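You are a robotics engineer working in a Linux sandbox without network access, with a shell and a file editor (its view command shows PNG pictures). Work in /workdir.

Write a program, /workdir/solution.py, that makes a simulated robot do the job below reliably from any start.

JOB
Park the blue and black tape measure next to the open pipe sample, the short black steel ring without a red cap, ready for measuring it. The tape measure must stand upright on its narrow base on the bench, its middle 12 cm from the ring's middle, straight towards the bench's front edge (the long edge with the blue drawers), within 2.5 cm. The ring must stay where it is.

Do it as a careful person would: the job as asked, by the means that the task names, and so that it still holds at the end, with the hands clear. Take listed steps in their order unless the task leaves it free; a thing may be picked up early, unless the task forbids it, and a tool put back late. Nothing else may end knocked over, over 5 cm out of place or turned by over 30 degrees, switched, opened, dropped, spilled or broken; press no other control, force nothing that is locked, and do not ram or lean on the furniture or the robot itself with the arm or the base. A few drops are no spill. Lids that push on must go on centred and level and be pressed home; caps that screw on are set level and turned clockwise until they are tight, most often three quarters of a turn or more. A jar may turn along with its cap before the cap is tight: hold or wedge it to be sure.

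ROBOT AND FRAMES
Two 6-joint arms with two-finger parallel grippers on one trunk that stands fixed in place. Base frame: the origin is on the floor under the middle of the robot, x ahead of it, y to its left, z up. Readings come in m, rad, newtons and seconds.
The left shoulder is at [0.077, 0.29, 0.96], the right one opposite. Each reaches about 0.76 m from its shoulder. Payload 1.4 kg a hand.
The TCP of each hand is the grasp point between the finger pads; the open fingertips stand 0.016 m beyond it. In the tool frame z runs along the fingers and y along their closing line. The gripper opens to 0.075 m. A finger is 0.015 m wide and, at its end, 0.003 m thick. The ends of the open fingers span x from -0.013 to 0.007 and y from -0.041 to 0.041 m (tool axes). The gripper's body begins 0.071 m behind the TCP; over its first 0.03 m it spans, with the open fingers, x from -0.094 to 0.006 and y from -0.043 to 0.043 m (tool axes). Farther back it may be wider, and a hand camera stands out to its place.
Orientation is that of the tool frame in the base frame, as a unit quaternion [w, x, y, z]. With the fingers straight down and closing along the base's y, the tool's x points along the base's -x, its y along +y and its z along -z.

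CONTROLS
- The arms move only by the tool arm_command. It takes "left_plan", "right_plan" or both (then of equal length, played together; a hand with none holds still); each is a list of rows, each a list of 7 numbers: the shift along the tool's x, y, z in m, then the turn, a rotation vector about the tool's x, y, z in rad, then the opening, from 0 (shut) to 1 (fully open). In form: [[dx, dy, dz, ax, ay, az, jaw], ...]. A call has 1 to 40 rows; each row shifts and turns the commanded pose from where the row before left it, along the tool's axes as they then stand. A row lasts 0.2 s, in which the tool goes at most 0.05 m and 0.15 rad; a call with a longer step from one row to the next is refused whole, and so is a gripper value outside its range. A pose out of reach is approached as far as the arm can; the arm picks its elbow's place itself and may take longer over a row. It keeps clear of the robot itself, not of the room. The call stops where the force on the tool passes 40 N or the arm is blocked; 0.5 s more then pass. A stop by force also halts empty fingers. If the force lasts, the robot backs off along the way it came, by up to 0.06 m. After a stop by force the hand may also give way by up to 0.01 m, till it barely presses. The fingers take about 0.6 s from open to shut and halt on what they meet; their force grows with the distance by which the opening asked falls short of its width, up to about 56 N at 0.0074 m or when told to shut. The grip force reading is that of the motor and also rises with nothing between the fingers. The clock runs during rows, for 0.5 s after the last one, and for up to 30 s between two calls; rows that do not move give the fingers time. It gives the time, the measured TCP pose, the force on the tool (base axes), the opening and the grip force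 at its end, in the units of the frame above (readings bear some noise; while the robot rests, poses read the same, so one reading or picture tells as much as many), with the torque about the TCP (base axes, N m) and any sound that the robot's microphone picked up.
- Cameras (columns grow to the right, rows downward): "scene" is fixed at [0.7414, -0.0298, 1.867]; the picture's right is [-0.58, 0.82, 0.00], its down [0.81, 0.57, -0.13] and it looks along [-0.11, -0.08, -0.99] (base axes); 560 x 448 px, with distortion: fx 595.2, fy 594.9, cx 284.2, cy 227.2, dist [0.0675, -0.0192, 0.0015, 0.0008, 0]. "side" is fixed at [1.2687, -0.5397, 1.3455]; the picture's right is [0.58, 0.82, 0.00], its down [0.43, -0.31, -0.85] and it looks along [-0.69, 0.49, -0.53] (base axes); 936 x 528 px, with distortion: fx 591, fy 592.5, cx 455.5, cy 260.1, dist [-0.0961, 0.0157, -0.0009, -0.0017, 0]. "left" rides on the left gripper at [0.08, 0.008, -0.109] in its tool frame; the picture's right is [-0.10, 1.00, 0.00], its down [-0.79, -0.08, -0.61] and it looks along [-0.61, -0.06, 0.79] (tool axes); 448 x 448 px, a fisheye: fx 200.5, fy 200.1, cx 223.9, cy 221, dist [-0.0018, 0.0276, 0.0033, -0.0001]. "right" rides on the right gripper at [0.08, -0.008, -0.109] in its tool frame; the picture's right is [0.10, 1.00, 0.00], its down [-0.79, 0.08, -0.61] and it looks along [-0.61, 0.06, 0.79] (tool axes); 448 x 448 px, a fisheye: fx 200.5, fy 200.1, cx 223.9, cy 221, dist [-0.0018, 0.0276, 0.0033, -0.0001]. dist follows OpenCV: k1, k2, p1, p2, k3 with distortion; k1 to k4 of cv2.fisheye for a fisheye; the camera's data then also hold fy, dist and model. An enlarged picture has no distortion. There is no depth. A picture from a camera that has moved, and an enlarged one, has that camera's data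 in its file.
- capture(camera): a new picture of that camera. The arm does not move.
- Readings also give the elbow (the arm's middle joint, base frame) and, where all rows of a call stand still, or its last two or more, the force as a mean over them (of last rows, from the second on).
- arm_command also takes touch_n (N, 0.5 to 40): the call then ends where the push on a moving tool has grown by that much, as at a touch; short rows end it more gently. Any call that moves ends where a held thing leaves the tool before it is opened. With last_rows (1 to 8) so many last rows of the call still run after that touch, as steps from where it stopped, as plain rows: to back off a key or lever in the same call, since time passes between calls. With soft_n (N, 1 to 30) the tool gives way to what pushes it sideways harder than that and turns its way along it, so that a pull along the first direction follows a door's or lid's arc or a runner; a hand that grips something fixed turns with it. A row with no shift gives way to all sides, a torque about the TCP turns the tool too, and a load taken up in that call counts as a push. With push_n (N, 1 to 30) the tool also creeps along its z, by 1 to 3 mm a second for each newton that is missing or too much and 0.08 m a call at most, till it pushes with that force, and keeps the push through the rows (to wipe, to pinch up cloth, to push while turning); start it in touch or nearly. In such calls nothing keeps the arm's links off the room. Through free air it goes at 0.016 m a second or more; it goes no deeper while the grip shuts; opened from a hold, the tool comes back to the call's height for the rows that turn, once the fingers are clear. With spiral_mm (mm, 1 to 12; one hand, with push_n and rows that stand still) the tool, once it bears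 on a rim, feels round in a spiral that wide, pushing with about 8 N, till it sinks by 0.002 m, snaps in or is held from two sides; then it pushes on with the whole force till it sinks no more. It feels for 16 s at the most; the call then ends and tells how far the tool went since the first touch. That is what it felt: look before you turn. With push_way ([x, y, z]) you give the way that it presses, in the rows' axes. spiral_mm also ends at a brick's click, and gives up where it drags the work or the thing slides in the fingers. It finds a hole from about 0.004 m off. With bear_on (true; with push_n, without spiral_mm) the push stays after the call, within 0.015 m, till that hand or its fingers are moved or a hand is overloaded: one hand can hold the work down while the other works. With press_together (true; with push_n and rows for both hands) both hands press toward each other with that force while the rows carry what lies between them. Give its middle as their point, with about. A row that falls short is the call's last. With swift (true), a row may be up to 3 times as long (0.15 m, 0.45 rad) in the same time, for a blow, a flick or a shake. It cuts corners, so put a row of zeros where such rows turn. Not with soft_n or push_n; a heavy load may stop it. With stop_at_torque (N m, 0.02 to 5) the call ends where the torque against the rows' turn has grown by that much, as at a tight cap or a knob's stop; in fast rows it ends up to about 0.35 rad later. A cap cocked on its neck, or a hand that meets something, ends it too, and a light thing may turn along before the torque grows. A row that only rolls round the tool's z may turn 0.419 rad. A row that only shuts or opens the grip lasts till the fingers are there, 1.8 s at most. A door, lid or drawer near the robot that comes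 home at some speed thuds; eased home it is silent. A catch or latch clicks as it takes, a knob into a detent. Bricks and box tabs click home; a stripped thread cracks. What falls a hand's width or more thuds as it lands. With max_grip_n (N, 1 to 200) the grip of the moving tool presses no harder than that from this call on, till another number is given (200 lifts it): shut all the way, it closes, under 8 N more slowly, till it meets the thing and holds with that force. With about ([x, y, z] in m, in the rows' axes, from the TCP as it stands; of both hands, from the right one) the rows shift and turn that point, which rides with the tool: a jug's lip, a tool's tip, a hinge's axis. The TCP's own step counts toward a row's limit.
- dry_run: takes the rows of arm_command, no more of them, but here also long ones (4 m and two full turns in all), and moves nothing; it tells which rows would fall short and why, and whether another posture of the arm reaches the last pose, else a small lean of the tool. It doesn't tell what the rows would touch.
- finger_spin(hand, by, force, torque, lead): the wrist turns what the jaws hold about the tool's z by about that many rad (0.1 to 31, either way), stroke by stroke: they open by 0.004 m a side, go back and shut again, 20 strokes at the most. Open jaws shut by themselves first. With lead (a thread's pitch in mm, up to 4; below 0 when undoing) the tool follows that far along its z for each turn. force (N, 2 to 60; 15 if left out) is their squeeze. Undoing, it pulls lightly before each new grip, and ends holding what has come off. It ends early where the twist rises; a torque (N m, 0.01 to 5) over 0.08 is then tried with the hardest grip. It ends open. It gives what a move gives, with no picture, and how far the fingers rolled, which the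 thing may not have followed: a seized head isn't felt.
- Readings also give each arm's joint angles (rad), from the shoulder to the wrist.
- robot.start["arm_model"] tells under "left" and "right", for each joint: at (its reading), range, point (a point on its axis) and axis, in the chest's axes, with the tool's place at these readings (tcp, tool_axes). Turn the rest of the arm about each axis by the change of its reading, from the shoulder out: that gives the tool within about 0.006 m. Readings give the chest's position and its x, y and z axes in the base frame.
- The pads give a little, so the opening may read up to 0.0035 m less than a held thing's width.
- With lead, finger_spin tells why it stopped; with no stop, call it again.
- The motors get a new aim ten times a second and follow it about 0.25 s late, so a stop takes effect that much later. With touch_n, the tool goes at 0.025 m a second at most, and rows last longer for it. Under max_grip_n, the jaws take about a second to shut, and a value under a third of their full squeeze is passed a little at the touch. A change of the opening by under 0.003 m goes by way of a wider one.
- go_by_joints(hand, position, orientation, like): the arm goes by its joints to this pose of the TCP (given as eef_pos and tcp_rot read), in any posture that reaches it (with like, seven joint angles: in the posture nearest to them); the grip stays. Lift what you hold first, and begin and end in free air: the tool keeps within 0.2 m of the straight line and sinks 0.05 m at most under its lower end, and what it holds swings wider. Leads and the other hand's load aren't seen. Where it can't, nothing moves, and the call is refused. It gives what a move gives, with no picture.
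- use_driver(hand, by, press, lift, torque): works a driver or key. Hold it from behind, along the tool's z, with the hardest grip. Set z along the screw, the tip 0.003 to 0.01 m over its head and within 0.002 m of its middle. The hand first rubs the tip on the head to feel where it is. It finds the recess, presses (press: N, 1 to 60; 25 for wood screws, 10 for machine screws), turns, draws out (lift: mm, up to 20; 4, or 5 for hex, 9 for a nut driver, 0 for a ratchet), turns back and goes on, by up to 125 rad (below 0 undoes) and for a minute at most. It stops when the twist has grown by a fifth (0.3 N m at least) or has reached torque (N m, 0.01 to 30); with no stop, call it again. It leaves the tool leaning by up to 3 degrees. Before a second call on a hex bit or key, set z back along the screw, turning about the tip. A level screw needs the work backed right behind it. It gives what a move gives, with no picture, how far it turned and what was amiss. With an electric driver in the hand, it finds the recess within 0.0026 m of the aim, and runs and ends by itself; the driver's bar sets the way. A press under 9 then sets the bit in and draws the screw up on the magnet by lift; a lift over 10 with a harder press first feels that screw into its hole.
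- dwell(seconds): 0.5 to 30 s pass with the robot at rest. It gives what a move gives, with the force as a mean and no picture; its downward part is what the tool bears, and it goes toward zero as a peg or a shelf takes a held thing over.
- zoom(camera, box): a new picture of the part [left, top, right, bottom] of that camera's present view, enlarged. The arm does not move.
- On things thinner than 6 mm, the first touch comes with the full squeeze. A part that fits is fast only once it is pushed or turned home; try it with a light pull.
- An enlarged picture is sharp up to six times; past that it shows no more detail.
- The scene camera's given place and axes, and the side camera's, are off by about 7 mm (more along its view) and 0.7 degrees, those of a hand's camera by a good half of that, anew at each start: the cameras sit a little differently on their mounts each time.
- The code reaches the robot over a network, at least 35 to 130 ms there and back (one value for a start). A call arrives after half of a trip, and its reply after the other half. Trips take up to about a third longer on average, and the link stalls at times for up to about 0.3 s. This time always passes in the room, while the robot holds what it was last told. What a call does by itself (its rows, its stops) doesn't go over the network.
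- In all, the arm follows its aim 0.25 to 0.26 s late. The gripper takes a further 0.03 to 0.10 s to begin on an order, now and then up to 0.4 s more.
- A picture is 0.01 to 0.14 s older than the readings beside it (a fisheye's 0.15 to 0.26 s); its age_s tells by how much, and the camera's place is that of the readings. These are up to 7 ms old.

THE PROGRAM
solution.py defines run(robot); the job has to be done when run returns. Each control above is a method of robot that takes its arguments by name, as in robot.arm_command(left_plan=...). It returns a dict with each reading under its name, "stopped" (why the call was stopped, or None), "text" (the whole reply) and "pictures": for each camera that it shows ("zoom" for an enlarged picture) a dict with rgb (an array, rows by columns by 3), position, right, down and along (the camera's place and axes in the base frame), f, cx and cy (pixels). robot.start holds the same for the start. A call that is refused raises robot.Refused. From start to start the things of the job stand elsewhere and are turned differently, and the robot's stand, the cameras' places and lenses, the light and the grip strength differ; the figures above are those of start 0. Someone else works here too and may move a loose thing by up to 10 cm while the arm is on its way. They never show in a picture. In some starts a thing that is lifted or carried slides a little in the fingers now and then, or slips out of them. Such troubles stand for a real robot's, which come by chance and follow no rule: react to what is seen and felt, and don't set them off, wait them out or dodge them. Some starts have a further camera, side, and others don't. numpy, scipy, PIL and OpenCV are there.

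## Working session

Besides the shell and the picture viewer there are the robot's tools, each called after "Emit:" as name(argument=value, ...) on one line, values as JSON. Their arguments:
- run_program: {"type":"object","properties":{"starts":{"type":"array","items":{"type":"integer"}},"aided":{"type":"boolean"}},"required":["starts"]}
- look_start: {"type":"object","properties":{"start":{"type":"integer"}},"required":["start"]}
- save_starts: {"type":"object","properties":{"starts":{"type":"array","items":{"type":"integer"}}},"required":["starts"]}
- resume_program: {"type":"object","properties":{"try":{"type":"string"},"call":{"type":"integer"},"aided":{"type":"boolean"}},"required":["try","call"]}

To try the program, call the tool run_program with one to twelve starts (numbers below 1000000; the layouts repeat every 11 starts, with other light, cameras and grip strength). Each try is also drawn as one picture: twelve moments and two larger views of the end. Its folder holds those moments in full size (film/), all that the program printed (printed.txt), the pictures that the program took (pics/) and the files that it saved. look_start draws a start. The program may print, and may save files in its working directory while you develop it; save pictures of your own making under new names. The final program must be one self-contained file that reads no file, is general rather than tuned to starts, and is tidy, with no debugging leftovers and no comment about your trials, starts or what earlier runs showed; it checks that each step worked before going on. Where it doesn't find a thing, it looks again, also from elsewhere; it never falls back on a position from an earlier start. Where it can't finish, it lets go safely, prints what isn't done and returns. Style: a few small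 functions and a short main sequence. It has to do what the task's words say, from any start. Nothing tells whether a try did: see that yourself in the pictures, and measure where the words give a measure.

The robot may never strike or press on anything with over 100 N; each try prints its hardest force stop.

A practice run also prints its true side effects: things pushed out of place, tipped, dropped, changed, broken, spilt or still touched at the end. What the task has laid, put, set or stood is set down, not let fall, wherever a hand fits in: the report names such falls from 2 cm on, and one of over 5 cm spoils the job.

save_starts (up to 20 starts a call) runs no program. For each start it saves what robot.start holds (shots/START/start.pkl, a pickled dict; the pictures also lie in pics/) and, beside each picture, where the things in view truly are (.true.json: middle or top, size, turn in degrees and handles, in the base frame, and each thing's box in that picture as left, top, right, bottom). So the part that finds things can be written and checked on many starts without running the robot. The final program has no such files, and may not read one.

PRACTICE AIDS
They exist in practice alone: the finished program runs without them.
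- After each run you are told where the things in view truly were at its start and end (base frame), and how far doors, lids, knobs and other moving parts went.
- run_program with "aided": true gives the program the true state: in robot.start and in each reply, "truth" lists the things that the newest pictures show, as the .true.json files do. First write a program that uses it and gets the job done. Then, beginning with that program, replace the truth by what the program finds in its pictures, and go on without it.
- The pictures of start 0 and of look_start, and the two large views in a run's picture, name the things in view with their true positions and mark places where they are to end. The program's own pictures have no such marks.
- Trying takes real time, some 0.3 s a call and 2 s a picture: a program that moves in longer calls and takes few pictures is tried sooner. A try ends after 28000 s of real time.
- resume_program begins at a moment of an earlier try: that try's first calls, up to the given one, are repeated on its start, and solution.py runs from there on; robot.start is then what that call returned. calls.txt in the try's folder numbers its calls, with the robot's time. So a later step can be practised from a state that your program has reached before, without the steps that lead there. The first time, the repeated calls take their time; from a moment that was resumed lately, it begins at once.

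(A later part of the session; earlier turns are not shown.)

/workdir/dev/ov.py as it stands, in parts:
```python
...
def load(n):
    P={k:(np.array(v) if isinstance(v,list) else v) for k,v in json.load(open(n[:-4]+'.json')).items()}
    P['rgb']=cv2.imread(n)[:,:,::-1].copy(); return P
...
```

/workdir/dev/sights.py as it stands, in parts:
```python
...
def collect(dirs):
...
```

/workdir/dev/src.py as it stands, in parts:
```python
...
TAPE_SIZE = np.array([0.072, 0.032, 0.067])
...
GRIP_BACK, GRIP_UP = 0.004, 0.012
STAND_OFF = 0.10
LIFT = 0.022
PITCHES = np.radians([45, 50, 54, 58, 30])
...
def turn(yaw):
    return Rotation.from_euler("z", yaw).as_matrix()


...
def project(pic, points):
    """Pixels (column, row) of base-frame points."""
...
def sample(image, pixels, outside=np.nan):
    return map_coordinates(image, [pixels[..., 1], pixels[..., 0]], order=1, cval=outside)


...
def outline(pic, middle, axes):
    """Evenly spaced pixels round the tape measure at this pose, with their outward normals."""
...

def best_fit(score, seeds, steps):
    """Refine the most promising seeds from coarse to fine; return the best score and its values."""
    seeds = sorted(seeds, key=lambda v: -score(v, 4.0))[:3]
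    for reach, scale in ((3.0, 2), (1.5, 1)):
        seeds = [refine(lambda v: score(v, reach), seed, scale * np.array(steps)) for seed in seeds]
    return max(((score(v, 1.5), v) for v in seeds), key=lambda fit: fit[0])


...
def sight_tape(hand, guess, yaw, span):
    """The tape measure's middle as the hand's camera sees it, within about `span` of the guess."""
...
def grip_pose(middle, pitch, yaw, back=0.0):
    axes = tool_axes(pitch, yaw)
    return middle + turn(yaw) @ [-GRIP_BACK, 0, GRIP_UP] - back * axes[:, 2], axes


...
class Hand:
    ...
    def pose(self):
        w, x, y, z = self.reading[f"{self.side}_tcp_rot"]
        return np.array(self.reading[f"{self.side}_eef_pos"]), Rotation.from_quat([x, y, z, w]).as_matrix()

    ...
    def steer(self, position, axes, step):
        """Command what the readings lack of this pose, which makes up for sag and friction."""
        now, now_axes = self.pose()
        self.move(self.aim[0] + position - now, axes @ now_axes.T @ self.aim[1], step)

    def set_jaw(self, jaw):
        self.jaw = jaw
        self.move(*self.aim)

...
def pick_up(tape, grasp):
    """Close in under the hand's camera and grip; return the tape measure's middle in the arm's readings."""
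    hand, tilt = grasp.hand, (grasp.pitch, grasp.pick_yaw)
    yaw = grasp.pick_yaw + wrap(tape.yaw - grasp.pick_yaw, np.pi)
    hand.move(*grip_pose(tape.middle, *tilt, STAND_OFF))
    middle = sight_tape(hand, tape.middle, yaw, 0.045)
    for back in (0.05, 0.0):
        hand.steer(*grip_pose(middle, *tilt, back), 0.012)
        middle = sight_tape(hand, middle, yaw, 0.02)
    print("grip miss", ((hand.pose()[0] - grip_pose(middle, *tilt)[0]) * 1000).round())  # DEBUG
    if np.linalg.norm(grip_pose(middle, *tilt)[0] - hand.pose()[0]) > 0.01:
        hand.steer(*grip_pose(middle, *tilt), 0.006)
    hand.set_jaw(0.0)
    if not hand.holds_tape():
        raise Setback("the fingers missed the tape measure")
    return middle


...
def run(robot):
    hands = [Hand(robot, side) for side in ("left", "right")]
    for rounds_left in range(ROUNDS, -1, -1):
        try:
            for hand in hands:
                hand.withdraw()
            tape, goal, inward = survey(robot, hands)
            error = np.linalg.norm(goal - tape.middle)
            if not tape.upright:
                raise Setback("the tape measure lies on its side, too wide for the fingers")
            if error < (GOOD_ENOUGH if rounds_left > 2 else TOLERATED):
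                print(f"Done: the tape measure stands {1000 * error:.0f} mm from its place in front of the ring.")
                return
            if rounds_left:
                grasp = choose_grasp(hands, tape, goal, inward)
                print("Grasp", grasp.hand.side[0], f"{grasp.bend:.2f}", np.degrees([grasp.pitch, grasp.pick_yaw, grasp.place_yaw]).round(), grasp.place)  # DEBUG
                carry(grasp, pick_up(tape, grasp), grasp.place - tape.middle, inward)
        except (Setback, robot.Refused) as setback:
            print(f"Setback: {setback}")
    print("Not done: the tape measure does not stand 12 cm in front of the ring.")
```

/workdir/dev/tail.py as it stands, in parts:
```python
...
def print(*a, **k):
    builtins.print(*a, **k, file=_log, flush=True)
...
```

View /workdir/dev/m1.png

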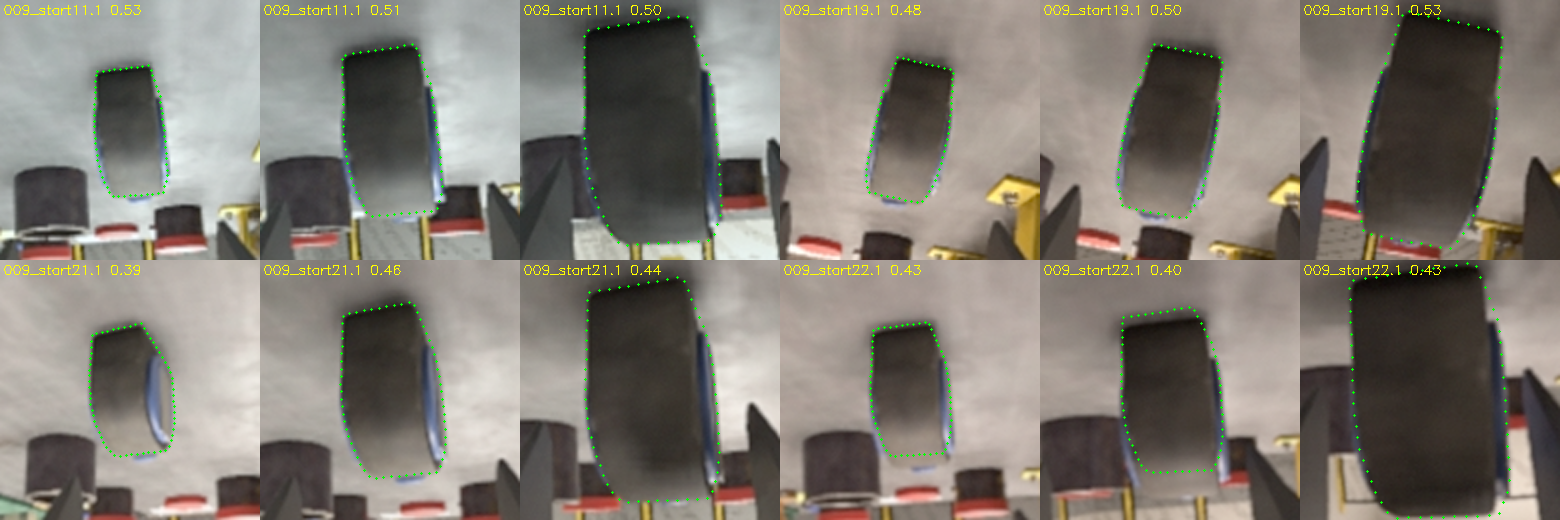

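```bash
cd /workdir; cat > dev/sights2.py <<'EOF'
import sys,numpy as np,glob
sys.path.insert(0,'dev'); import src as S; from src import *; from sights import collect,R; from ov import load
from multiprocessing import Pool
def make(mode):
    def outline_score(pic, middle, axes, reach, cluttered=False):
        points, normals = outline(pic, middle, axes)
        steps = reach * np.array([0.5, 1.0, 1.5])[:, None, None] * normals
        contrast = np.minimum(sample(pic["red"], points + steps, 0.0), 1.1) - sample(pic["red"], points - steps, 1.0)
        foot, top = project(pic, middle + np.outer([-1, 1], axes[:, 2]) * TAPE_SIZE[2] / 2)
        h = (points - foot) @ (top - foot) / np.sum((top - foot) ** 2)
        upper = h > 0.45
        change = abs(sample(pic["blue"], points + steps, 0.0) - sample(pic["blue"], points - steps, 0.0))
        up = 0.6 * np.maximum(abs(contrast), change)
        if 'b' in mode:
            slope = abs(sample(pic["red"], points - steps, 1.0) - sample(pic["red"], points - 3 * steps, 1.0))
            up = up - 0.6 * slope
        if 'd' in mode:
            up = np.where(normals @ (top - foot) > 0.7 * np.linalg.norm(top - foot), 0.3 * up, up)
        if 'e' in mode:
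            up = np.sqrt(np.maximum(up,0) * 0.25)
        contrast = np.where(upper, up, contrast)
        centre = points.mean(0)
        core = sample(pic["red"], centre + np.array([0.3, 0.65])[:, None, None] * (points - centre), 1.0)
        pen = np.clip(core - 0.6, 0, 0.5)
        if 'a' in mode: pen = pen * ~upper
        return np.tanh(contrast / 0.5).mean() - pen.mean()
    return outline_score
def job(a):
    mode,e=a
    if mode!='cur': S.outline_score=make(mode)
    g=e['guess']; errs=[]; sc=[]
    for n,f in enumerate(e['pics']):
        P=load(f); rec=[]; S.print=lambda *a: rec.append(a)
        try: g=S.sight_tape(R(P),g,e['yaw'],0.045 if n==0 else 0.02)
        except S.Setback: pass
        errs.append((g-e['true'])*1000); sc.append(float(rec[0][0][6:]))
    return errs,sc
if __name__=='__main__':
    D=[e for e in collect(sys.argv[2:]) if len(e['pics'])==3]
    for mode in sys.argv[1].split(','):
        with Pool(8) as p: out=p.map(job,[(mode,e) for e in D])
        E=np.array([o[0] for o in out]); sc=np.array([o[1] for o in out])
        d=np.linalg.norm(E-E[:,2:],axis=2)
        print(mode,len(D),'mean',E.mean(0).round(1).tolist(),'sd',E.std(0).round(1).tolist(),'score min',sc.min(0),'mean',sc.mean().round(2))
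        print('    2nd vs last rms',np.sqrt((d[:,1]**2).mean()).round(1),'1st',np.sqrt((d[:,0]**2).mean()).round(1),'worst',[(D[i]['name'],d[i,:2].round().tolist()) for i in np.argsort(-d[:,1])[:4]])
EOF
nproc; time python dev/sights2.py cur,a,ab,abd,ad,abe,ae runs/005_* runs/007_start{5,6,7,8,9,10,12,13,14,15,16} runs/009_*
```

```text
2Traceback (most recent call last):
  File "/workdir/dev/sights2.py", line 39, in <module>
    D=[e for e in collect(sys.argv[2:]) if len(e['pics'])==3]
                  ~~~~~~~^^^^^^^^^^^^^^
  File "/workdir/dev/sights.py", line 6, in collect
    L=open(d+'/log.txt').read().split('\n'); pics=sorted(f for f in glob.glob(d+'/pics/*.png') if '/000_' not in f)
      ~~~~^^^^^^^^^^^^^^
FileNotFoundError: [Errno 2] No such file or directory: 'runs/005_start0/log.txt'

real	0m1.283s
user	0m0.667s
sys	0m0.200s
```

```bash
cd /workdir; sed -i 's/Pool(8)/Pool(2)/' dev/sights2.py; export OMP_NUM_THREADS=1; time python dev/sights2.py cur,a,ab,abd,ad,abe,ae runs/007_start{5,6,7,8,9,10,11,12,13,14,15,16} runs/009_*
```

```text
cur 31 mean [[-1.3, 2.4, 2.6], [0.7, 0.7, 0.9], [-0.0, 0.7, 1.4]] sd [[4.7, 5.3, 8.7], [5.0, 4.5, 7.3], [3.9, 4.2, 6.6]] score min [0.39 0.4  0.4 ] mean 0.52
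    2nd vs last rms 5.6 1st 7.1 worst [('009_start22.1', [18.0, 20.0]), ('007_start5.1', [12.0, 15.0]), ('007_start13.2', [9.0, 7.0]), ('007_start11.5', [8.0, 6.0])]
a 31 mean [[-2.3, 2.4, 3.2], [-0.7, 0.7, 1.8], [-0.0, 0.6, 1.4]] sd [[4.4, 5.2, 8.4], [3.8, 4.4, 6.8], [3.9, 4.2, 6.6]] score min [0.4  0.41 0.4 ] mean 0.53
    2nd vs last rms 4.3 1st 6.9 worst [('007_start5.1', [13.0, 15.0]), ('007_start13.2', [9.0, 7.0]), ('007_start7.1', [9.0, 6.0]), ('007_start5.2', [4.0, 5.0])]
ab 31 mean [[-1.1, 2.5, 2.5], [1.5, 0.7, 0.4], [0.6, 0.6, 1.1]] sd [[3.9, 5.2, 8.3], [4.4, 4.3, 6.9], [3.9, 4.2, 6.6]] score min [0.38 0.37 0.36] mean 0.49
    2nd vs last rms 4.8 1st 6.6 worst [('007_start5.1', [12.0, 15.0]), ('007_start16.1', [4.0, 10.0]), ('007_start13.2', [10.0, 7.0]), ('007_start11.5', [8.0, 6.0])]
abd 31 mean [[2.7, 2.7, -0.3], [2.3, 0.7, -0.3], [0.8, 0.5, 0.9]] sd [[5.7, 5.8, 8.6], [4.4, 4.2, 6.9], [3.7, 4.2, 6.6]] score min [0.36 0.37 0.34] mean 0.46
    2nd vs last rms 5.1 1st 8.8 worst [('007_start5.1', [12.0, 15.0]), ('007_start16.1', [4.0, 10.0]), ('009_start22.1', [15.0, 7.0]), ('007_start13.2', [11.0, 7.0])]
ad 31 mean [[0.7, 2.5, 1.0], [0.1, 0.7, 1.3], [0.0, 0.7, 1.4]] sd [[5.6, 5.6, 8.5], [4.1, 4.4, 6.9], [3.8, 4.3, 6.6]] score min [0.38 0.4  0.37] mean 0.49
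    2nd vs last rms 4.2 1st 8.2 worst [('007_start5.1', [12.0, 15.0]), ('007_start13.2', [9.0, 7.0]), ('009_start22.1', [17.0, 6.0]), ('007_start7.1', [8.0, 6.0])]
abe 31 mean [[-0.9, 2.5, 2.4], [1.5, 0.8, 0.5], [0.7, 0.6, 0.9]] sd [[3.6, 5.2, 8.3], [4.1, 4.4, 6.9], [3.8, 4.3, 6.7]] score min [0.42 0.4  0.39] mean 0.5
    2nd vs last rms 4.8 1st 6.6 worst [('007_start5.1', [13.0, 15.0]), ('009_start22.1', [8.0, 7.0]), ('007_start13.2', [12.0, 7.0]), ('007_start11.7', [5.0, 7.0])]
ae 31 mean [[-1.8, 2.6, 3.0], [0.4, 0.7, 1.3], [0.1, 0.6, 1.4]] sd [[3.9, 5.1, 8.2], [4.0, 4.3, 6.7], [3.9, 4.2, 6.6]] score min [0.44 0.43 0.43] mean 0.53
    2nd vs last rms 4.4 1st 6.6 worst [('007_start5.1', [12.0, 14.0]), ('007_start13.2', [10.0, 7.0]), ('007_start11.7', [5.0, 6.0]), ('007_start7.1', [9.0, 6.0])]
real	2m54.343s
user	4m59.054s
sys	0m1.721s
```

```bash
cd /workdir; python - <<'EOF'
s=open('dev/src.py').read()
old=s[s.index('def outline_score'):s.index('def best_fit')]
new='''def outline_score(pic, middle, axes, reach, side_view=False):
    """How well this pose fits: dark within the outline, and lighter about `reach` pixels outside it.

    From the side, the top is glossy and has things behind it; there any change of colour counts.
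    """
    points, normals = outline(pic, middle, axes)
    steps = reach * np.array([0.5, 1.0, 1.5])[:, None, None] * normals
    contrast = np.minimum(sample(pic["red"], points + steps, 0.0), 1.1) - sample(pic["red"], points - steps, 1.0)
    centre = points.mean(0)
    core = sample(pic["red"], centre + np.array([0.3, 0.65])[:, None, None] * (points - centre), 1.0)
    if side_view:
        foot, top = project(pic, middle + np.outer([-1, 1], axes[:, 2]) * TAPE_SIZE[2] / 2)
        upper = (points - foot) @ (top - foot) > 0.45 * np.sum((top - foot) ** 2)
        change = abs(sample(pic["blue"], points + steps, 0.0) - sample(pic["blue"], points - steps, 0.0))
        contrast = np.where(upper, 0.6 * np.maximum(abs(contrast), change), contrast)
        core = np.where(upper, 0, core)
    return np.tanh(contrast / 0.5).mean() - np.clip(core - 0.6, 0, 0.5).mean()


'''
s=s.replace(old,new)
old=s[s.index('    if np.linalg.norm(grip_pose(middle, *tilt)[0]'):s.index('    hand.set_jaw(0.0)')]
new='''    position, axes = grip_pose(middle, *tilt)
    for _ in range(2):
        if np.any(abs((position - hand.pose()[0]) @ turn(grasp.pick_yaw)) > GRIP_PLAY):
            hand.steer(position, axes, 0.006)
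'''
s=s.replace(old,new).replace("STAND_OFF = 0.10\n","GRIP_PLAY = (0.015, 0.007, 0.008)\nSTAND_OFF = 0.10\n")
open('dev/src.py','w').write(s)
EOF
cat dev/src.py dev/tail.py > solution.py; python -c "import solution"
```

```text
(no output)
```

Emit:
run_program(starts=[23,24,25,26,27,28,29,30,31,32,33,34], aided=true)

```text
start 23: the program ran to its end; ended at 39 s after 27 calls; force stops 0; side effects: none; picture: runs/010_start23/film.png
truly, at the start (base frame, m): tape measure middle [0.563, -0.005, 0.883], turned 0.0 degrees; checking bench top top [0.715, -0.12, 0.85], turned -90.0 degrees; gauge anvil middle [0.57, -0.4, 0.93], slid to -0.0 (shut 0.0, open 0.062)
truly, at the end (base frame, m): tape measure middle [0.593, -0.099, 0.883], turned 1.0 degrees; checking bench top top [0.715, -0.12, 0.85], turned -90.0 degrees; gauge anvil middle [0.57, -0.4, 0.93], slid to -0.0 (shut 0.0, open 0.062); left bench drawer middle [0.451, -0.445, 0.679], slid to 0.0 (shut 0.0, open 0.34)
truly, parts that move: gauge anvil slides from 0 (shut) to 62 (open) mm: -0 at the start, -0 to -0 on the way, -0 at the end; left bench drawer slides from 0 (shut) to 340 (open) mm: 0 at the start, 0 to 0 on the way, 0 at the end; gauge power key slides from 0 (shut) to 4 (open) mm: -0 at the start, -0 to -0 on the way, -0 at the end

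start 24: the program ran to its end; ended at 38 s after 25 calls; force stops 0; side effects: none; picture: runs/010_start24/film.png
truly, at the start (base frame, m): tape measure middle [0.608, 0.002, 0.883], turned 0.0 degrees; checking bench top top [0.765, -0.12, 0.85], turned -90.0 degrees; gauge anvil middle [0.62, -0.4, 0.93], slid to -0.0 (shut 0.0, open 0.062)
truly, at the end (base frame, m): tape measure middle [0.653, -0.099, 0.883], turned 3.0 degrees; checking bench top top [0.765, -0.12, 0.85], turned -90.0 degrees; gauge anvil middle [0.62, -0.4, 0.93], slid to -0.0 (shut 0.0, open 0.062); left bench drawer middle [0.501, -0.445, 0.679], slid to 0.0 (shut 0.0, open 0.34)
truly, parts that move: gauge anvil slides from 0 (shut) to 62 (open) mm: -0 at the start, -0 to -0 on the way, -0 at the end; left bench drawer slides from 0 (shut) to 340 (open) mm: 0 at the start, 0 to 0 on the way, 0 at the end; gauge power key slides from 0 (shut) to 4 (open) mm: -0 at the start, -0 to -0 on the way, -0 at the end

start 25: the program ran to its end; ended at 38 s after 27 calls; force stops 0; side effects: none; picture: runs/010_start25/film.png
truly, at the start (base frame, m): tape measure middle [0.572, -0.003, 0.883], turned 0.0 degrees; checking bench top top [0.715, -0.12, 0.85], turned -90.0 degrees; gauge anvil middle [0.57, -0.4, 0.93], slid to -0.0 (shut 0.0, open 0.062); thing middle [0.67, 0.574, 0.879], turned -90.0 degrees; pipe sample ring middle [0.699, -0.117, 0.88], turned -90.0 degrees
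truly, at the end (base frame, m): tape measure middle [0.572, -0.113, 0.883], turned 1.0 degrees; checking bench top top [0.715, -0.12, 0.85], turned -90.0 degrees; gauge anvil middle [0.57, -0.4, 0.93], slid to -0.0 (shut 0.0, open 0.062); left bench drawer middle [0.451, -0.445, 0.679], slid to 0.0 (shut 0.0, open 0.34)
truly, parts that move: gauge anvil slides from 0 (shut) to 62 (open) mm: -0 at the start, -0 to -0 on the way, -0 at the end; left bench drawer slides from 0 (shut) to 340 (open) mm: 0 at the start, 0 to 0 on the way, 0 at the end; gauge power key slides from 0 (shut) to 4 (open) mm: -0 at the start, -0 to -0 on the way, -0 at the end

start 26: the program ran to its end; ended at 39 s after 27 calls; force stops 0; side effects: none; picture: runs/010_start26/film.png
truly, at the start (base frame, m): tape measure middle [0.613, 0.021, 0.883], turned 0.0 degrees; checking bench top top [0.765, -0.12, 0.85], turned -90.0 degrees; gauge anvil middle [0.62, -0.4, 0.93], slid to -0.0 (shut 0.0, open 0.062)
truly, at the end (base frame, m): tape measure middle [0.622, -0.1, 0.883], turned 0.0 degrees; checking bench top top [0.765, -0.12, 0.85], turned -90.0 degrees; gauge anvil middle [0.62, -0.4, 0.93], slid to -0.0 (shut 0.0, open 0.062); left bench drawer middle [0.501, -0.445, 0.679], slid to 0.0 (shut 0.0, open 0.34)
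truly, parts that move: gauge anvil slides from 0 (shut) to 62 (open) mm: -0 at the start, -0 to -0 on the way, -0 at the end; left bench drawer slides from 0 (shut) to 340 (open) mm: 0 at the start, 0 to 0 on the way, 0 at the end

start 27: the program ran to its end; ended at 40 s after 27 calls; force stops 0; side effects: none; picture: runs/010_start27/film.png
truly, at the start (base frame, m): tape measure middle [0.613, 0.061, 0.883], turned 0.0 degrees; checking bench top top [0.765, -0.07, 0.85], turned -90.0 degrees; gauge anvil middle [0.62, -0.35, 0.93], slid to -0.0 (shut 0.0, open 0.062)
truly, at the end (base frame, m): tape measure middle [0.622, -0.072, 0.883], turned -16.0 degrees; checking bench top top [0.765, -0.07, 0.85], turned -90.0 degrees; gauge anvil middle [0.62, -0.35, 0.93], slid to -0.0 (shut 0.0, open 0.062); left bench drawer middle [0.501, -0.395, 0.679], slid to 0.0 (shut 0.0, open 0.34)
truly, parts that move: gauge anvil slides from 0 (shut) to 62 (open) mm: -0 at the start, -0 to -0 on the way, -0 at the end; left bench drawer slides from 0 (shut) to 340 (open) mm: 0 at the start, 0 to 0 on the way, 0 at the end; gauge power key slides from 0 (shut) to 4 (open) mm: -0 at the start, -0 to -0 on the way, -0 at the end

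start 28: the program ran to its end; ended at 37 s after 27 calls; force stops 0; side effects: none; picture: runs/010_start28/film.png
truly, at the start (base frame, m): tape measure middle [0.604, -0.004, 0.883], turned 0.0 degrees; checking bench top top [0.765, -0.12, 0.85], turned -90.0 degrees; gauge anvil middle [0.62, -0.4, 0.93], slid to -0.0 (shut 0.0, open 0.062)
truly, at the end (base frame, m): tape measure middle [0.615, -0.109, 0.883], turned -1.0 degrees; checking bench top top [0.765, -0.12, 0.85], turned -90.0 degrees; gauge anvil middle [0.62, -0.4, 0.93], slid to -0.0 (shut 0.0, open 0.062); left bench drawer middle [0.501, -0.445, 0.679], slid to 0.0 (shut 0.0, open 0.34)
truly, parts that move: gauge anvil slides from 0 (shut) to 62 (open) mm: -0 at the start, -0 to -0 on the way, -0 at the end; left bench drawer slides from 0 (shut) to 340 (open) mm: 0 at the start, 0 to 0 on the way, 0 at the end

start 29: the program ran to its end; ended at 41 s after 27 calls; force stops 0; side effects: none; picture: runs/010_start29/film.png
truly, at the start (base frame, m): tape measure middle [0.621, -0.008, 0.883], turned 0.0 degrees; checking bench top top [0.765, -0.12, 0.85], turned -90.0 degrees; gauge anvil middle [0.62, -0.4, 0.93], slid to -0.0 (shut 0.0, open 0.062)
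truly, at the end (base frame, m): tape measure middle [0.623, -0.122, 0.883], turned -1.0 degrees; checking bench top top [0.765, -0.12, 0.85], turned -90.0 degrees; gauge anvil middle [0.62, -0.4, 0.93], slid to -0.0 (shut 0.0, open 0.062); left bench drawer middle [0.501, -0.445, 0.679], slid to 0.0 (shut 0.0, open 0.34)
truly, parts that move: gauge anvil slides from 0 (shut) to 62 (open) mm: -0 at the start, -0 to -0 on the way, -0 at the end; left bench drawer slides from 0 (shut) to 340 (open) mm: 0 at the start, 0 to 0 on the way, 0 at the end; gauge power key slides from 0 (shut) to 4 (open) mm: -0 at the start, -0 to -0 on the way, -0 at the end

start 30: the program ran to its end; ended at 39 s after 27 calls; force stops 0; side effects: none; picture: runs/010_start30/film.png
truly, at the start (base frame, m): tape measure middle [0.568, 0.019, 0.883], turned 0.0 degrees; checking bench top top [0.715, -0.12, 0.85], turned -90.0 degrees; gauge anvil middle [0.57, -0.4, 0.93], slid to -0.0 (shut 0.0, open 0.062); thing middle [0.67, 0.574, 0.879], turned -90.0 degrees; pipe sample ring middle [0.728, -0.117, 0.88], turned -90.0 degrees
truly, at the end (base frame, m): tape measure middle [0.605, -0.112, 0.883], turned 2.0 degrees; checking bench top top [0.715, -0.12, 0.85], turned -90.0 degrees; gauge anvil middle [0.57, -0.4, 0.93], slid to -0.0 (shut 0.0, open 0.062); left bench drawer middle [0.451, -0.445, 0.679], slid to 0.0 (shut 0.0, open 0.34)
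truly, parts that move: gauge anvil slides from 0 (shut) to 62 (open) mm: -0 at the start, -0 to -0 on the way, -0 at the end; left bench drawer slides from 0 (shut) to 340 (open) mm: 0 at the start, 0 to 0 on the way, 0 at the end; gauge power key slides from 0 (shut) to 4 (open) mm: -0 at the start, -0 to -0 on the way, -0 at the end

start 31: the program ran to its end; ended at 40 s after 27 calls; force stops 0; side effects: none; picture: runs/010_start31/film.png
truly, at the start (base frame, m): tape measure middle [0.565, 0.055, 0.883], turned 0.0 degrees; checking bench top top [0.715, -0.07, 0.85], turned -90.0 degrees; gauge anvil middle [0.57, -0.35, 0.93], slid to -0.0 (shut 0.0, open 0.062); pipe sample ring middle [0.683, -0.067, 0.88], turned -90.0 degrees; left bench drawer middle [0.451, -0.395, 0.679], slid to 0.0 (shut 0.0, open 0.34)
truly, at the end (base frame, m): tape measure middle [0.559, -0.067, 0.883], turned 1.0 degrees; checking bench top top [0.715, -0.07, 0.85], turned -90.0 degrees; gauge anvil middle [0.57, -0.35, 0.93], slid to -0.0 (shut 0.0, open 0.062); left bench drawer middle [0.451, -0.395, 0.679], slid to 0.0 (shut 0.0, open 0.34)
truly, parts that move: gauge anvil slides from 0 (shut) to 62 (open) mm: -0 at the start, -0 to -0 on the way, -0 at the end; left bench drawer slides from 0 (shut) to 340 (open) mm: 0 at the start, 0 to 0 on the way, 0 at the end

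start 32: the program ran to its end; ended at 79 s after 53 calls; force stops 0; side effects: none; picture: runs/010_start32/film.png
truly, at the start (base frame, m): tape measure middle [0.651, 0.054, 0.883], turned 0.0 degrees; checking bench top top [0.815, -0.07, 0.85], turned -90.0 degrees; gauge anvil middle [0.67, -0.35, 0.93], slid to -0.0 (shut 0.0, open 0.062); sanding block middle [0.53, -0.265, 0.659], turned -85.0 degrees
truly, at the end (base frame, m): tape measure middle [0.676, -0.072, 0.883], turned 0.0 degrees; checking bench top top [0.815, -0.07, 0.85], turned -90.0 degrees; gauge anvil middle [0.67, -0.35, 0.93], slid to -0.0 (shut 0.0, open 0.062)
truly, parts that move: gauge anvil slides from 0 (shut) to 62 (open) mm: -0 at the start, -0 to -0 on the way, -0 at the end; gauge power key slides from 0 (shut) to 4 (open) mm: -0 at the start, -0 to -0 on the way, -0 at the end

start 33: the program ran to its end; ended at 75 s after 47 calls; force stops 0; side effects: none; picture: runs/010_start33/film.png
truly, at the start (base frame, m): tape measure middle [0.66, 0.054, 0.883], turned 0.0 degrees; checking bench top top [0.815, -0.07, 0.85], turned -90.0 degrees; gauge anvil middle [0.67, -0.35, 0.93], slid to -0.0 (shut 0.0, open 0.062); sanding block middle [0.53, -0.265, 0.659], turned -85.0 degrees
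truly, at the end (base frame, m): tape measure middle [0.698, -0.034, 0.883], turned 19.0 degrees; checking bench top top [0.815, -0.07, 0.85], turned -90.0 degrees; gauge anvil middle [0.67, -0.35, 0.93], slid to -0.0 (shut 0.0, open 0.062)
truly, parts that move: gauge anvil slides from 0 (shut) to 62 (open) mm: -0 at the start, -0 to -0 on the way, -0 at the end; left bench drawer slides from 0 (shut) to 340 (open) mm: 0 at the start, 0 to 0 on the way, 0 at the end

start 34: the program ran to its end; ended at 39 s after 27 calls; force stops 0; side effects: none; picture: runs/010_start34/film.png
truly, at the start (base frame, m): tape measure middle [0.563, -0.005, 0.883], turned 0.0 degrees; checking bench top top [0.715, -0.12, 0.85], turned -90.0 degrees; gauge anvil middle [0.57, -0.4, 0.93], slid to -0.0 (shut 0.0, open 0.062); pipe sample ring middle [0.718, -0.098, 0.88], turned -90.0 degrees
truly, at the end (base frame, m): tape measure middle [0.593, -0.103, 0.883], turned 0.0 degrees; checking bench top top [0.715, -0.12, 0.85], turned -90.0 degrees; gauge anvil middle [0.57, -0.4, 0.93], slid to -0.0 (shut 0.0, open 0.062); left bench drawer middle [0.451, -0.445, 0.679], slid to 0.0 (shut 0.0, open 0.34)
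truly, parts that move: gauge anvil slides from 0 (shut) to 62 (open) mm: -0 at the start, -0 to -0 on the way, -0 at the end; left bench drawer slides from 0 (shut) to 340 (open) mm: 0 at the start, 0 to 0 on the way, 0 at the end; gauge power key slides from 0 (shut) to 4 (open) mm: -0 at the start, -0 to -0 on the way, -0 at the end
```

```bash
cd /workdir; python dev/sum.py runs/010_* | sed 's/<Done: the tape measure stands/<D/; s/from its place in front of the ring//'
```

```text
== runs/010_start23
  S0.57 
  r 0.78 [45. 0. 0.] s0.47[-1 1 0] s0.49[ 2 -2 -1] s0.53[1 0 1] <grip miss [-1. -1. -3.]> h0/d10/t1 h1/d11/t3 h7/d12/t2 h16/d12/t1 h22/d11/t0 h12/d10/t1 h0/d10/t1 S0.50 <D 4 mm >
   ring [ 0.718 -0.098] final err [-5. -1.]
== runs/010_start24
  S0.65 
  r 0.78 [45. 9. 0.] s0.50[-1 1 7] s0.46[ 8 0 -1] s0.43[ 2 -6 6] <grip miss [ 8.  5. -5.]> h0/d11/t7 h0/d11/t9 h12/d12/t7 h14/d11/t7 h0/d11/t6 h0/d10/t6 S0.60 <D 3 mm >
   ring [ 0.77  -0.102] final err [3. 3.]
== runs/010_start25
  S0.57 
  r 0.78 [45. -1. -0.] s0.59[ 5 12 25] s0.59[ 6 12 23] s0.60[ 3 13 19] <grip miss [ 4. -1.  6.]> h0/d36/t0 h1/d36/t3 h16/d38/t1 h13/d35/t2 h22/d36/t2 h4/d36/t2 h0/d34/t1 S0.46 <D 7 mm >
   ring [ 0.699 -0.117] final err [-7.  4.]
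== runs/010_start26
  S0.62 
  r 0.78 [50. 9. 0.] s0.55[ 4 -2 -10] s0.55[ 5 -4 -6] s0.50[ 9 -4 -6] <grip miss [-3.  1.  2.]> h0/d7/t1 h0/d8/t4 h6/d9/t2 h15/d9/t1 h21/d8/t1 h6/d7/t1 h0/d6/t1 S0.55 <D 5 mm >
   ring [ 0.747 -0.103] final err [-5.  3.]
== runs/010_start27
  S0.68 
  l 0.78 [ 54. 0. -17.] s0.52[ -4 -10 14] s0.53[-1 -7 12] s0.56[-1 -5 11] <grip miss [-1. -1.  0.]> h0/d24/t1 h0/d25/t4 h8/d26/t2 h11/d26/t1 h31/d28/t1 h0/d28/t1 h0/d27/t1 S0.51 <D 5 mm >
   ring [ 0.737 -0.073] final err [5. 1.]
== runs/010_start28
  S0.52 
  r 0.78 [45. 0. -0.] s0.53[-6 -5 -2] s0.53[-4 -6 -1] s0.57[-4 -5 0] <grip miss [-3. -1. -3.]> h0/d10/t0 h0/d10/t3 h12/d10/t1 h12/d9/t1 h19/d9/t1 h5/d9/t1 h0/d8/t1 S0.43 <D 7 mm >
   ring [ 0.74  -0.106] final err [-5. -3.]
== runs/010_start29
  S0.56 
  r 0.78 [45. 10. 0.] s0.50[ -2 -2 -12] s0.51[-2 -4 -6] s0.47[ 5 -1 -8] <grip miss [-6. -2.  3.]> h0/d8/t1 h0/d10/t3 h6/d10/t2 h9/d10/t1 h26/d8/t1 h11/d7/t2 h0/d8/t1 S0.54 <D 5 mm >
   ring [ 0.748 -0.122] final err [-5.  0.]
== runs/010_start30
  S0.61 
  r 0.78 [45. 1. 0.] s0.51[-3 12 7] s0.52[-2 6 5] s0.53[-3 4 5] <grip miss [2. 4. 3.]> h0/d18/t5 h0/d19/t7 h8/d20/t6 h10/d21/t5 h23/d21/t3 h1/d21/t3 h0/d19/t4 S0.57 <D 5 mm >
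   ring [ 0.728 -0.117] final err [-3.  5.]
== runs/010_start31
  S0.57 
  r 0.78 [45. 9. 0.] s0.43[-6 4 1] s0.47[-5 3 1] s0.46[-2 0 0] <grip miss [-5.  5.  1.]> h0/d12/t4 h0/d14/t6 h4/d14/t5 h11/d15/t4 h30/d13/t4 h14/d11/t3 h0/d11/t4 S0.57 <D 3 mm >
   ring [ 0.683 -0.067] final err [-4.  0.]
== runs/010_start32
  S0.56 
  l 0.78 [50. -7. -0.] s0.52[ 4 -1 9] s0.51[ 0 2 11] s0.49[2 0 8] <grip miss [0. 0. 4.]> h0/d24/t0 h0/d26/t3 h8/d26/t2 h8/d27/t1 h26/d26/t0 h34/d25/t2 h3/d26/t0 h0/d25/t0 S0.53 
  r 0.78 [54. 1. -0.] s0.63[0 5 2] s0.61[2 3 2] s0.68[2 1 3] <grip miss [ 0.  2. -2.]> h0/d14/t1 h0/d15/t5 h6/d15/t3 h12/d16/t2 h36/d14/t1 h1/d15/t2 h0/d14/t1 S0.56 <D 5 mm >
   ring [ 0.795 -0.079] final err [1. 7.]
== runs/010_start33
  S0.53 
  l 0.78 [50. -8. 0.] s0.51[ 7 -4 -4] s0.53[ 8 2 -2] s0.48[ 8 4 -2] <grip miss [ 2. -1.  2.]> h0/d12/t0 h0/d13/t3 h7/d14/t2 h3/d14/t2 h28/d13/t1 <Setback: the left arm stopped short: stopped in row 7 (left hand): the> MOVED[  1.  -1. -29.] yaw-6.0 tilt1 S0.57 
  r 0.78 [58. -5. 17.] s0.61[-9 8 15] s0.55[-1 8 10] s0.57[-4 6 11] <grip miss [3. 2. 0.]> h0/d22/t1 h0/d22/t4 h13/d23/t2 h16/d25/t2 h0/d24/t0 h0/d23/t1 S0.45 <D 9 mm >
   ring [ 0.814 -0.043] final err [4. 9.]
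== runs/010_start34
  S0.64 
  r 0.78 [45. -1. -0.] s0.54[-4 -4 -2] s0.58[-1 -6 -3] s0.56[ 1 -5 -2] <grip miss [-2. -0.  2.]> h0/d11/t1 h0/d12/t3 h7/d12/t2 h17/d12/t1 h21/d11/t1 h6/d11/t0 h0/d11/t1 S0.52 <D 6 mm >
   ring [ 0.718 -0.098] final err [-5. -5.]
```

```bash
cd /workdir; grep -n -B8 -A8 Setback runs/010_start33/log.txt | cut -c1-330; for n in 24 30 31 23 25 27; do echo == $n; grep -m1 -A3 "grip miss" runs/010_start$n/log.txt | cut -c1-130;  grep "^sight" runs/010_start$n/log.txt; done
```

```text
24-      T tape [0.651, 0.058, 0.885] -3.0 tilt 3 foot 0.85  ring [0.814, -0.043, 0.88]
25-   #14 t22.7 l n6 [0.6637, 0.058, 0.9056] pitch 48.3 yaw -8.2 roll 0.5 w 0.0319 F [1.1, -1.2, -2.1]  
26-      T tape [0.656, 0.055, 0.892] -4.0 tilt 2 foot 0.857  ring [0.814, -0.043, 0.88]
27-   #16 t24.2 l n4 [0.6649, 0.0567, 0.902] pitch 48.6 yaw -8.2 roll 0.4 w 0.0319 F [9.1, -4.3, -2.6]  
28-      T tape [0.658, 0.055, 0.888] -4.0 tilt 2 foot 0.853  ring [0.814, -0.043, 0.88]
29-   #18 t27.8 l n14 [0.5913, 0.0594, 0.9253] pitch 50.5 yaw -8.2 roll 0.4 w 0.0319 F [7.1, -3.2, -2.6]  
30-      T tape [0.585, 0.059, 0.912] -3.0 tilt 1 foot 0.878  ring [0.814, -0.043, 0.88]
31-   #20 t29.8 l n10 [0.5994, 0.0146, 0.9504] pitch 55.9 yaw -2.1 roll -1.6 w 0.0 F [-4.2, 1.5, -0.5] stopped in row 7 (left hand): the held thing left the tool; the commanded pose is now the measured one 
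32:Setback: the left arm stopped short: stopped in row 7 (left hand): the held thing left the tool; the commanded pose is now the measured one
33-   #21 t31.4 l n3 [0.5996, 0.0159, 0.9499] pitch 55.8 yaw -1.9 roll -1.6 w 0.0746 F [4.0, -4.4, 0.9]  
34-   #22 t33.5 l n7 [0.52, 0.0211, 1.006] pitch 56.0 yaw -2.2 roll -1.5 w 0.0746 F [4.1, -3.4, 0.6]  
35-   #23 t37.3 l n16 [0.2521, 0.3373, 1.0064] pitch 0.5 yaw 0.1 roll -0.1 w 0.0746 F [0.6, -1.7, 0.3]  
36-   #24 capture {'camera': 'scene'}
37-      T tape [0.586, 0.058, 0.883] -6.0 tilt 1 foot 0.85
38-survey Tape(score=np.float32(0.57068837), middle=array([0.5823, 0.0559, 0.8835]), yaw=np.float64(-0.0879941828246979), upright=True) [ 0.812 -0.044  0.88 ] [1. 0. 0.]
39-Grasp r 0.78 [58. -5. 17.] [ 0.692  -0.044   0.8835]
40-   #25 t44.5 r n18 [0.4914, 0.0609, 0.9499] pitch 57.3 yaw -5.0 roll 0.2 w 0.0748 F [-3.1, -5.1, -0.1]  
== 24
grip miss [ 8.  5. -5.]
   #10 t18.1 r n3 [0.6156, 0.0017, 0.8959] pitch 45.4 yaw 8.8 roll 0.0 w 0.032 F [-2.9, -1.6, 1.4]  
      T tape [0.61, 0.004, 0.885] 12.0 tilt 7 foot 0.85  ring [0.77, -0.102, 0.88]
   #12 t19.9 r n6 [0.6058, -0.004, 0.8985] pitch 42.2 yaw 8.9 roll -1.4 w 0.032 F [-8.3, -4.4, -3.2]  
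sight 0.50 [ 2. 10.  7.] [ 7.5 -4.6] [0.6069 0.0031 0.8903]
sight 0.46 [ 9. -1. -8.] [ 5.5 -5.5] [0.6157 0.002  0.8819]
sight 0.43 [-6. -6.  7.] [ 7.8 -4.8] [ 0.6095 -0.0036  0.8893]
== 30
grip miss [2. 4. 3.]
   #10 t17.3 r n3 [0.5642, 0.0281, 0.9031] pitch 45.2 yaw 0.9 roll 0.1 w 0.0317 F [-5.5, -3.5, -0.5]  
      T tape [0.568, 0.021, 0.885] 3.0 tilt 5 foot 0.85  ring [0.728, -0.117, 0.88]
   #12 t19.1 r n6 [0.5577, 0.0246, 0.906] pitch 42.6 yaw 1.2 roll -1.2 w 0.0317 F [0.4, 1.4, -2.1]  
sight 0.51 [-2.  8.  7.] [ 5.7 -2.5] [0.5651 0.0307 0.8904]
sight 0.52 [ 1. -5. -2.] [ 6.  -3.1] [0.5659 0.0255 0.888 ]
sight 0.53 [-1. -2.  0.] [ 6.1 -2.4] [0.5653 0.0231 0.8881]
== 31
grip miss [-5.  5.  1.]
   #10 t18.0 r n3 [0.556, 0.0577, 0.8971] pitch 45.4 yaw 9.1 roll -0.3 w 0.0315 F [-1.6, -0.1, 0.2]  
      T tape [0.566, 0.06, 0.885] 10.0 tilt 4 foot 0.85  ring [0.683, -0.067, 0.88]
   #12 t19.9 r n6 [0.5498, 0.0533, 0.9001] pitch 42.5 yaw 9.5 roll -1.6 w 0.0315 F [-6.0, -5.9, -3.7]  
sight 0.43 [-8. 14.  1.] [ 4.2 -1.5] [0.559  0.059  0.8842]
sight 0.47 [ 1. -1. -0.] [ 5.  -0.1] [0.5604 0.0578 0.8838]
sight 0.46 [ 3. -3. -0.] [ 4.7 -1.6] [0.5634 0.0547 0.8834]
== 23
grip miss [-1. -1. -3.]
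   #10 t18.2 r n3 [0.5611, -0.0058, 0.894] pitch 45.5 yaw -0.2 roll -0.4 w 0.0316 F [-2.5, -1.5, 0.7]  
      T tape [0.564, -0.004, 0.884] 1.0 tilt 1 foot 0.85  ring [0.718, -0.098, 0.88]
   #12 t20.1 r n6 [0.5539, -0.0102, 0.8981] pitch 42.8 yaw 0.1 roll -1.9 w 0.0316 F [-5.2, -3.2, -3.6]  
sight 0.47 [-11.   7.  -1.] [ 2.3 -0.2] [ 0.5622 -0.0042  0.883 ]
sight 0.49 [ 3. -3. -1.] [ 2.1 -1.5] [ 0.5647 -0.0069  0.8825]
sight 0.53 [-1.  2.  2.] [2.  1.4] [ 0.5641 -0.0051  0.8841]
== 25
grip miss [ 4. -1.  6.]
   #10 t17.5 r n3 [0.5756, 0.0084, 0.9199] pitch 45.0 yaw -1.2 roll -0.4 w 0.0319 F [-2.4, -1.2, 0.2]  
      T tape [0.572, -0.002, 0.884] 0.0 tilt 0 foot 0.85  ring [0.699, -0.117, 0.88]
   #12 t19.3 r n6 [0.5688, 0.0045, 0.9231] pitch 42.8 yaw -1.0 roll -2.1 w 0.0319 F [-6.2, -4.4, -4.6]  
sight 0.59 [13. 25. 25.] [0.8 1.2] [0.5767 0.0093 0.9082]
sight 0.59 [ 1. -1. -3.] [0.  0.4] [0.5777 0.0087 0.9056]
sight 0.60 [-3.  1. -4.] [-0.3  0.4] [0.5748 0.0098 0.9019]
== 27
grip miss [-1. -1.  0.]
   #10 t17.4 l n3 [0.6078, 0.0541, 0.9081] pitch 54.0 yaw 0.3 roll 0.3 w 0.0317 F [-1.4, -0.3, 1.8]  
      T tape [0.613, 0.057, 0.884] 0.0 tilt 1 foot 0.85  ring [0.737, -0.073, 0.88]
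   #12 t19.3 l n6 [0.6009, 0.0577, 0.9108] pitch 51.2 yaw 0.0 roll 1.6 w 0.0317 F [-5.9, 3.3, -3.0]  
sight 0.52 [  6. -17.  14.] [-1.5 -0.8] [0.6092 0.0509 0.8972]
sight 0.53 [ 3.  3. -2.] [-0.1 -1.9] [0.612  0.0537 0.8952]
sight 0.56 [-0.  2. -1.] [-0.7 -1.8] [0.6116 0.0561 0.8941]
```

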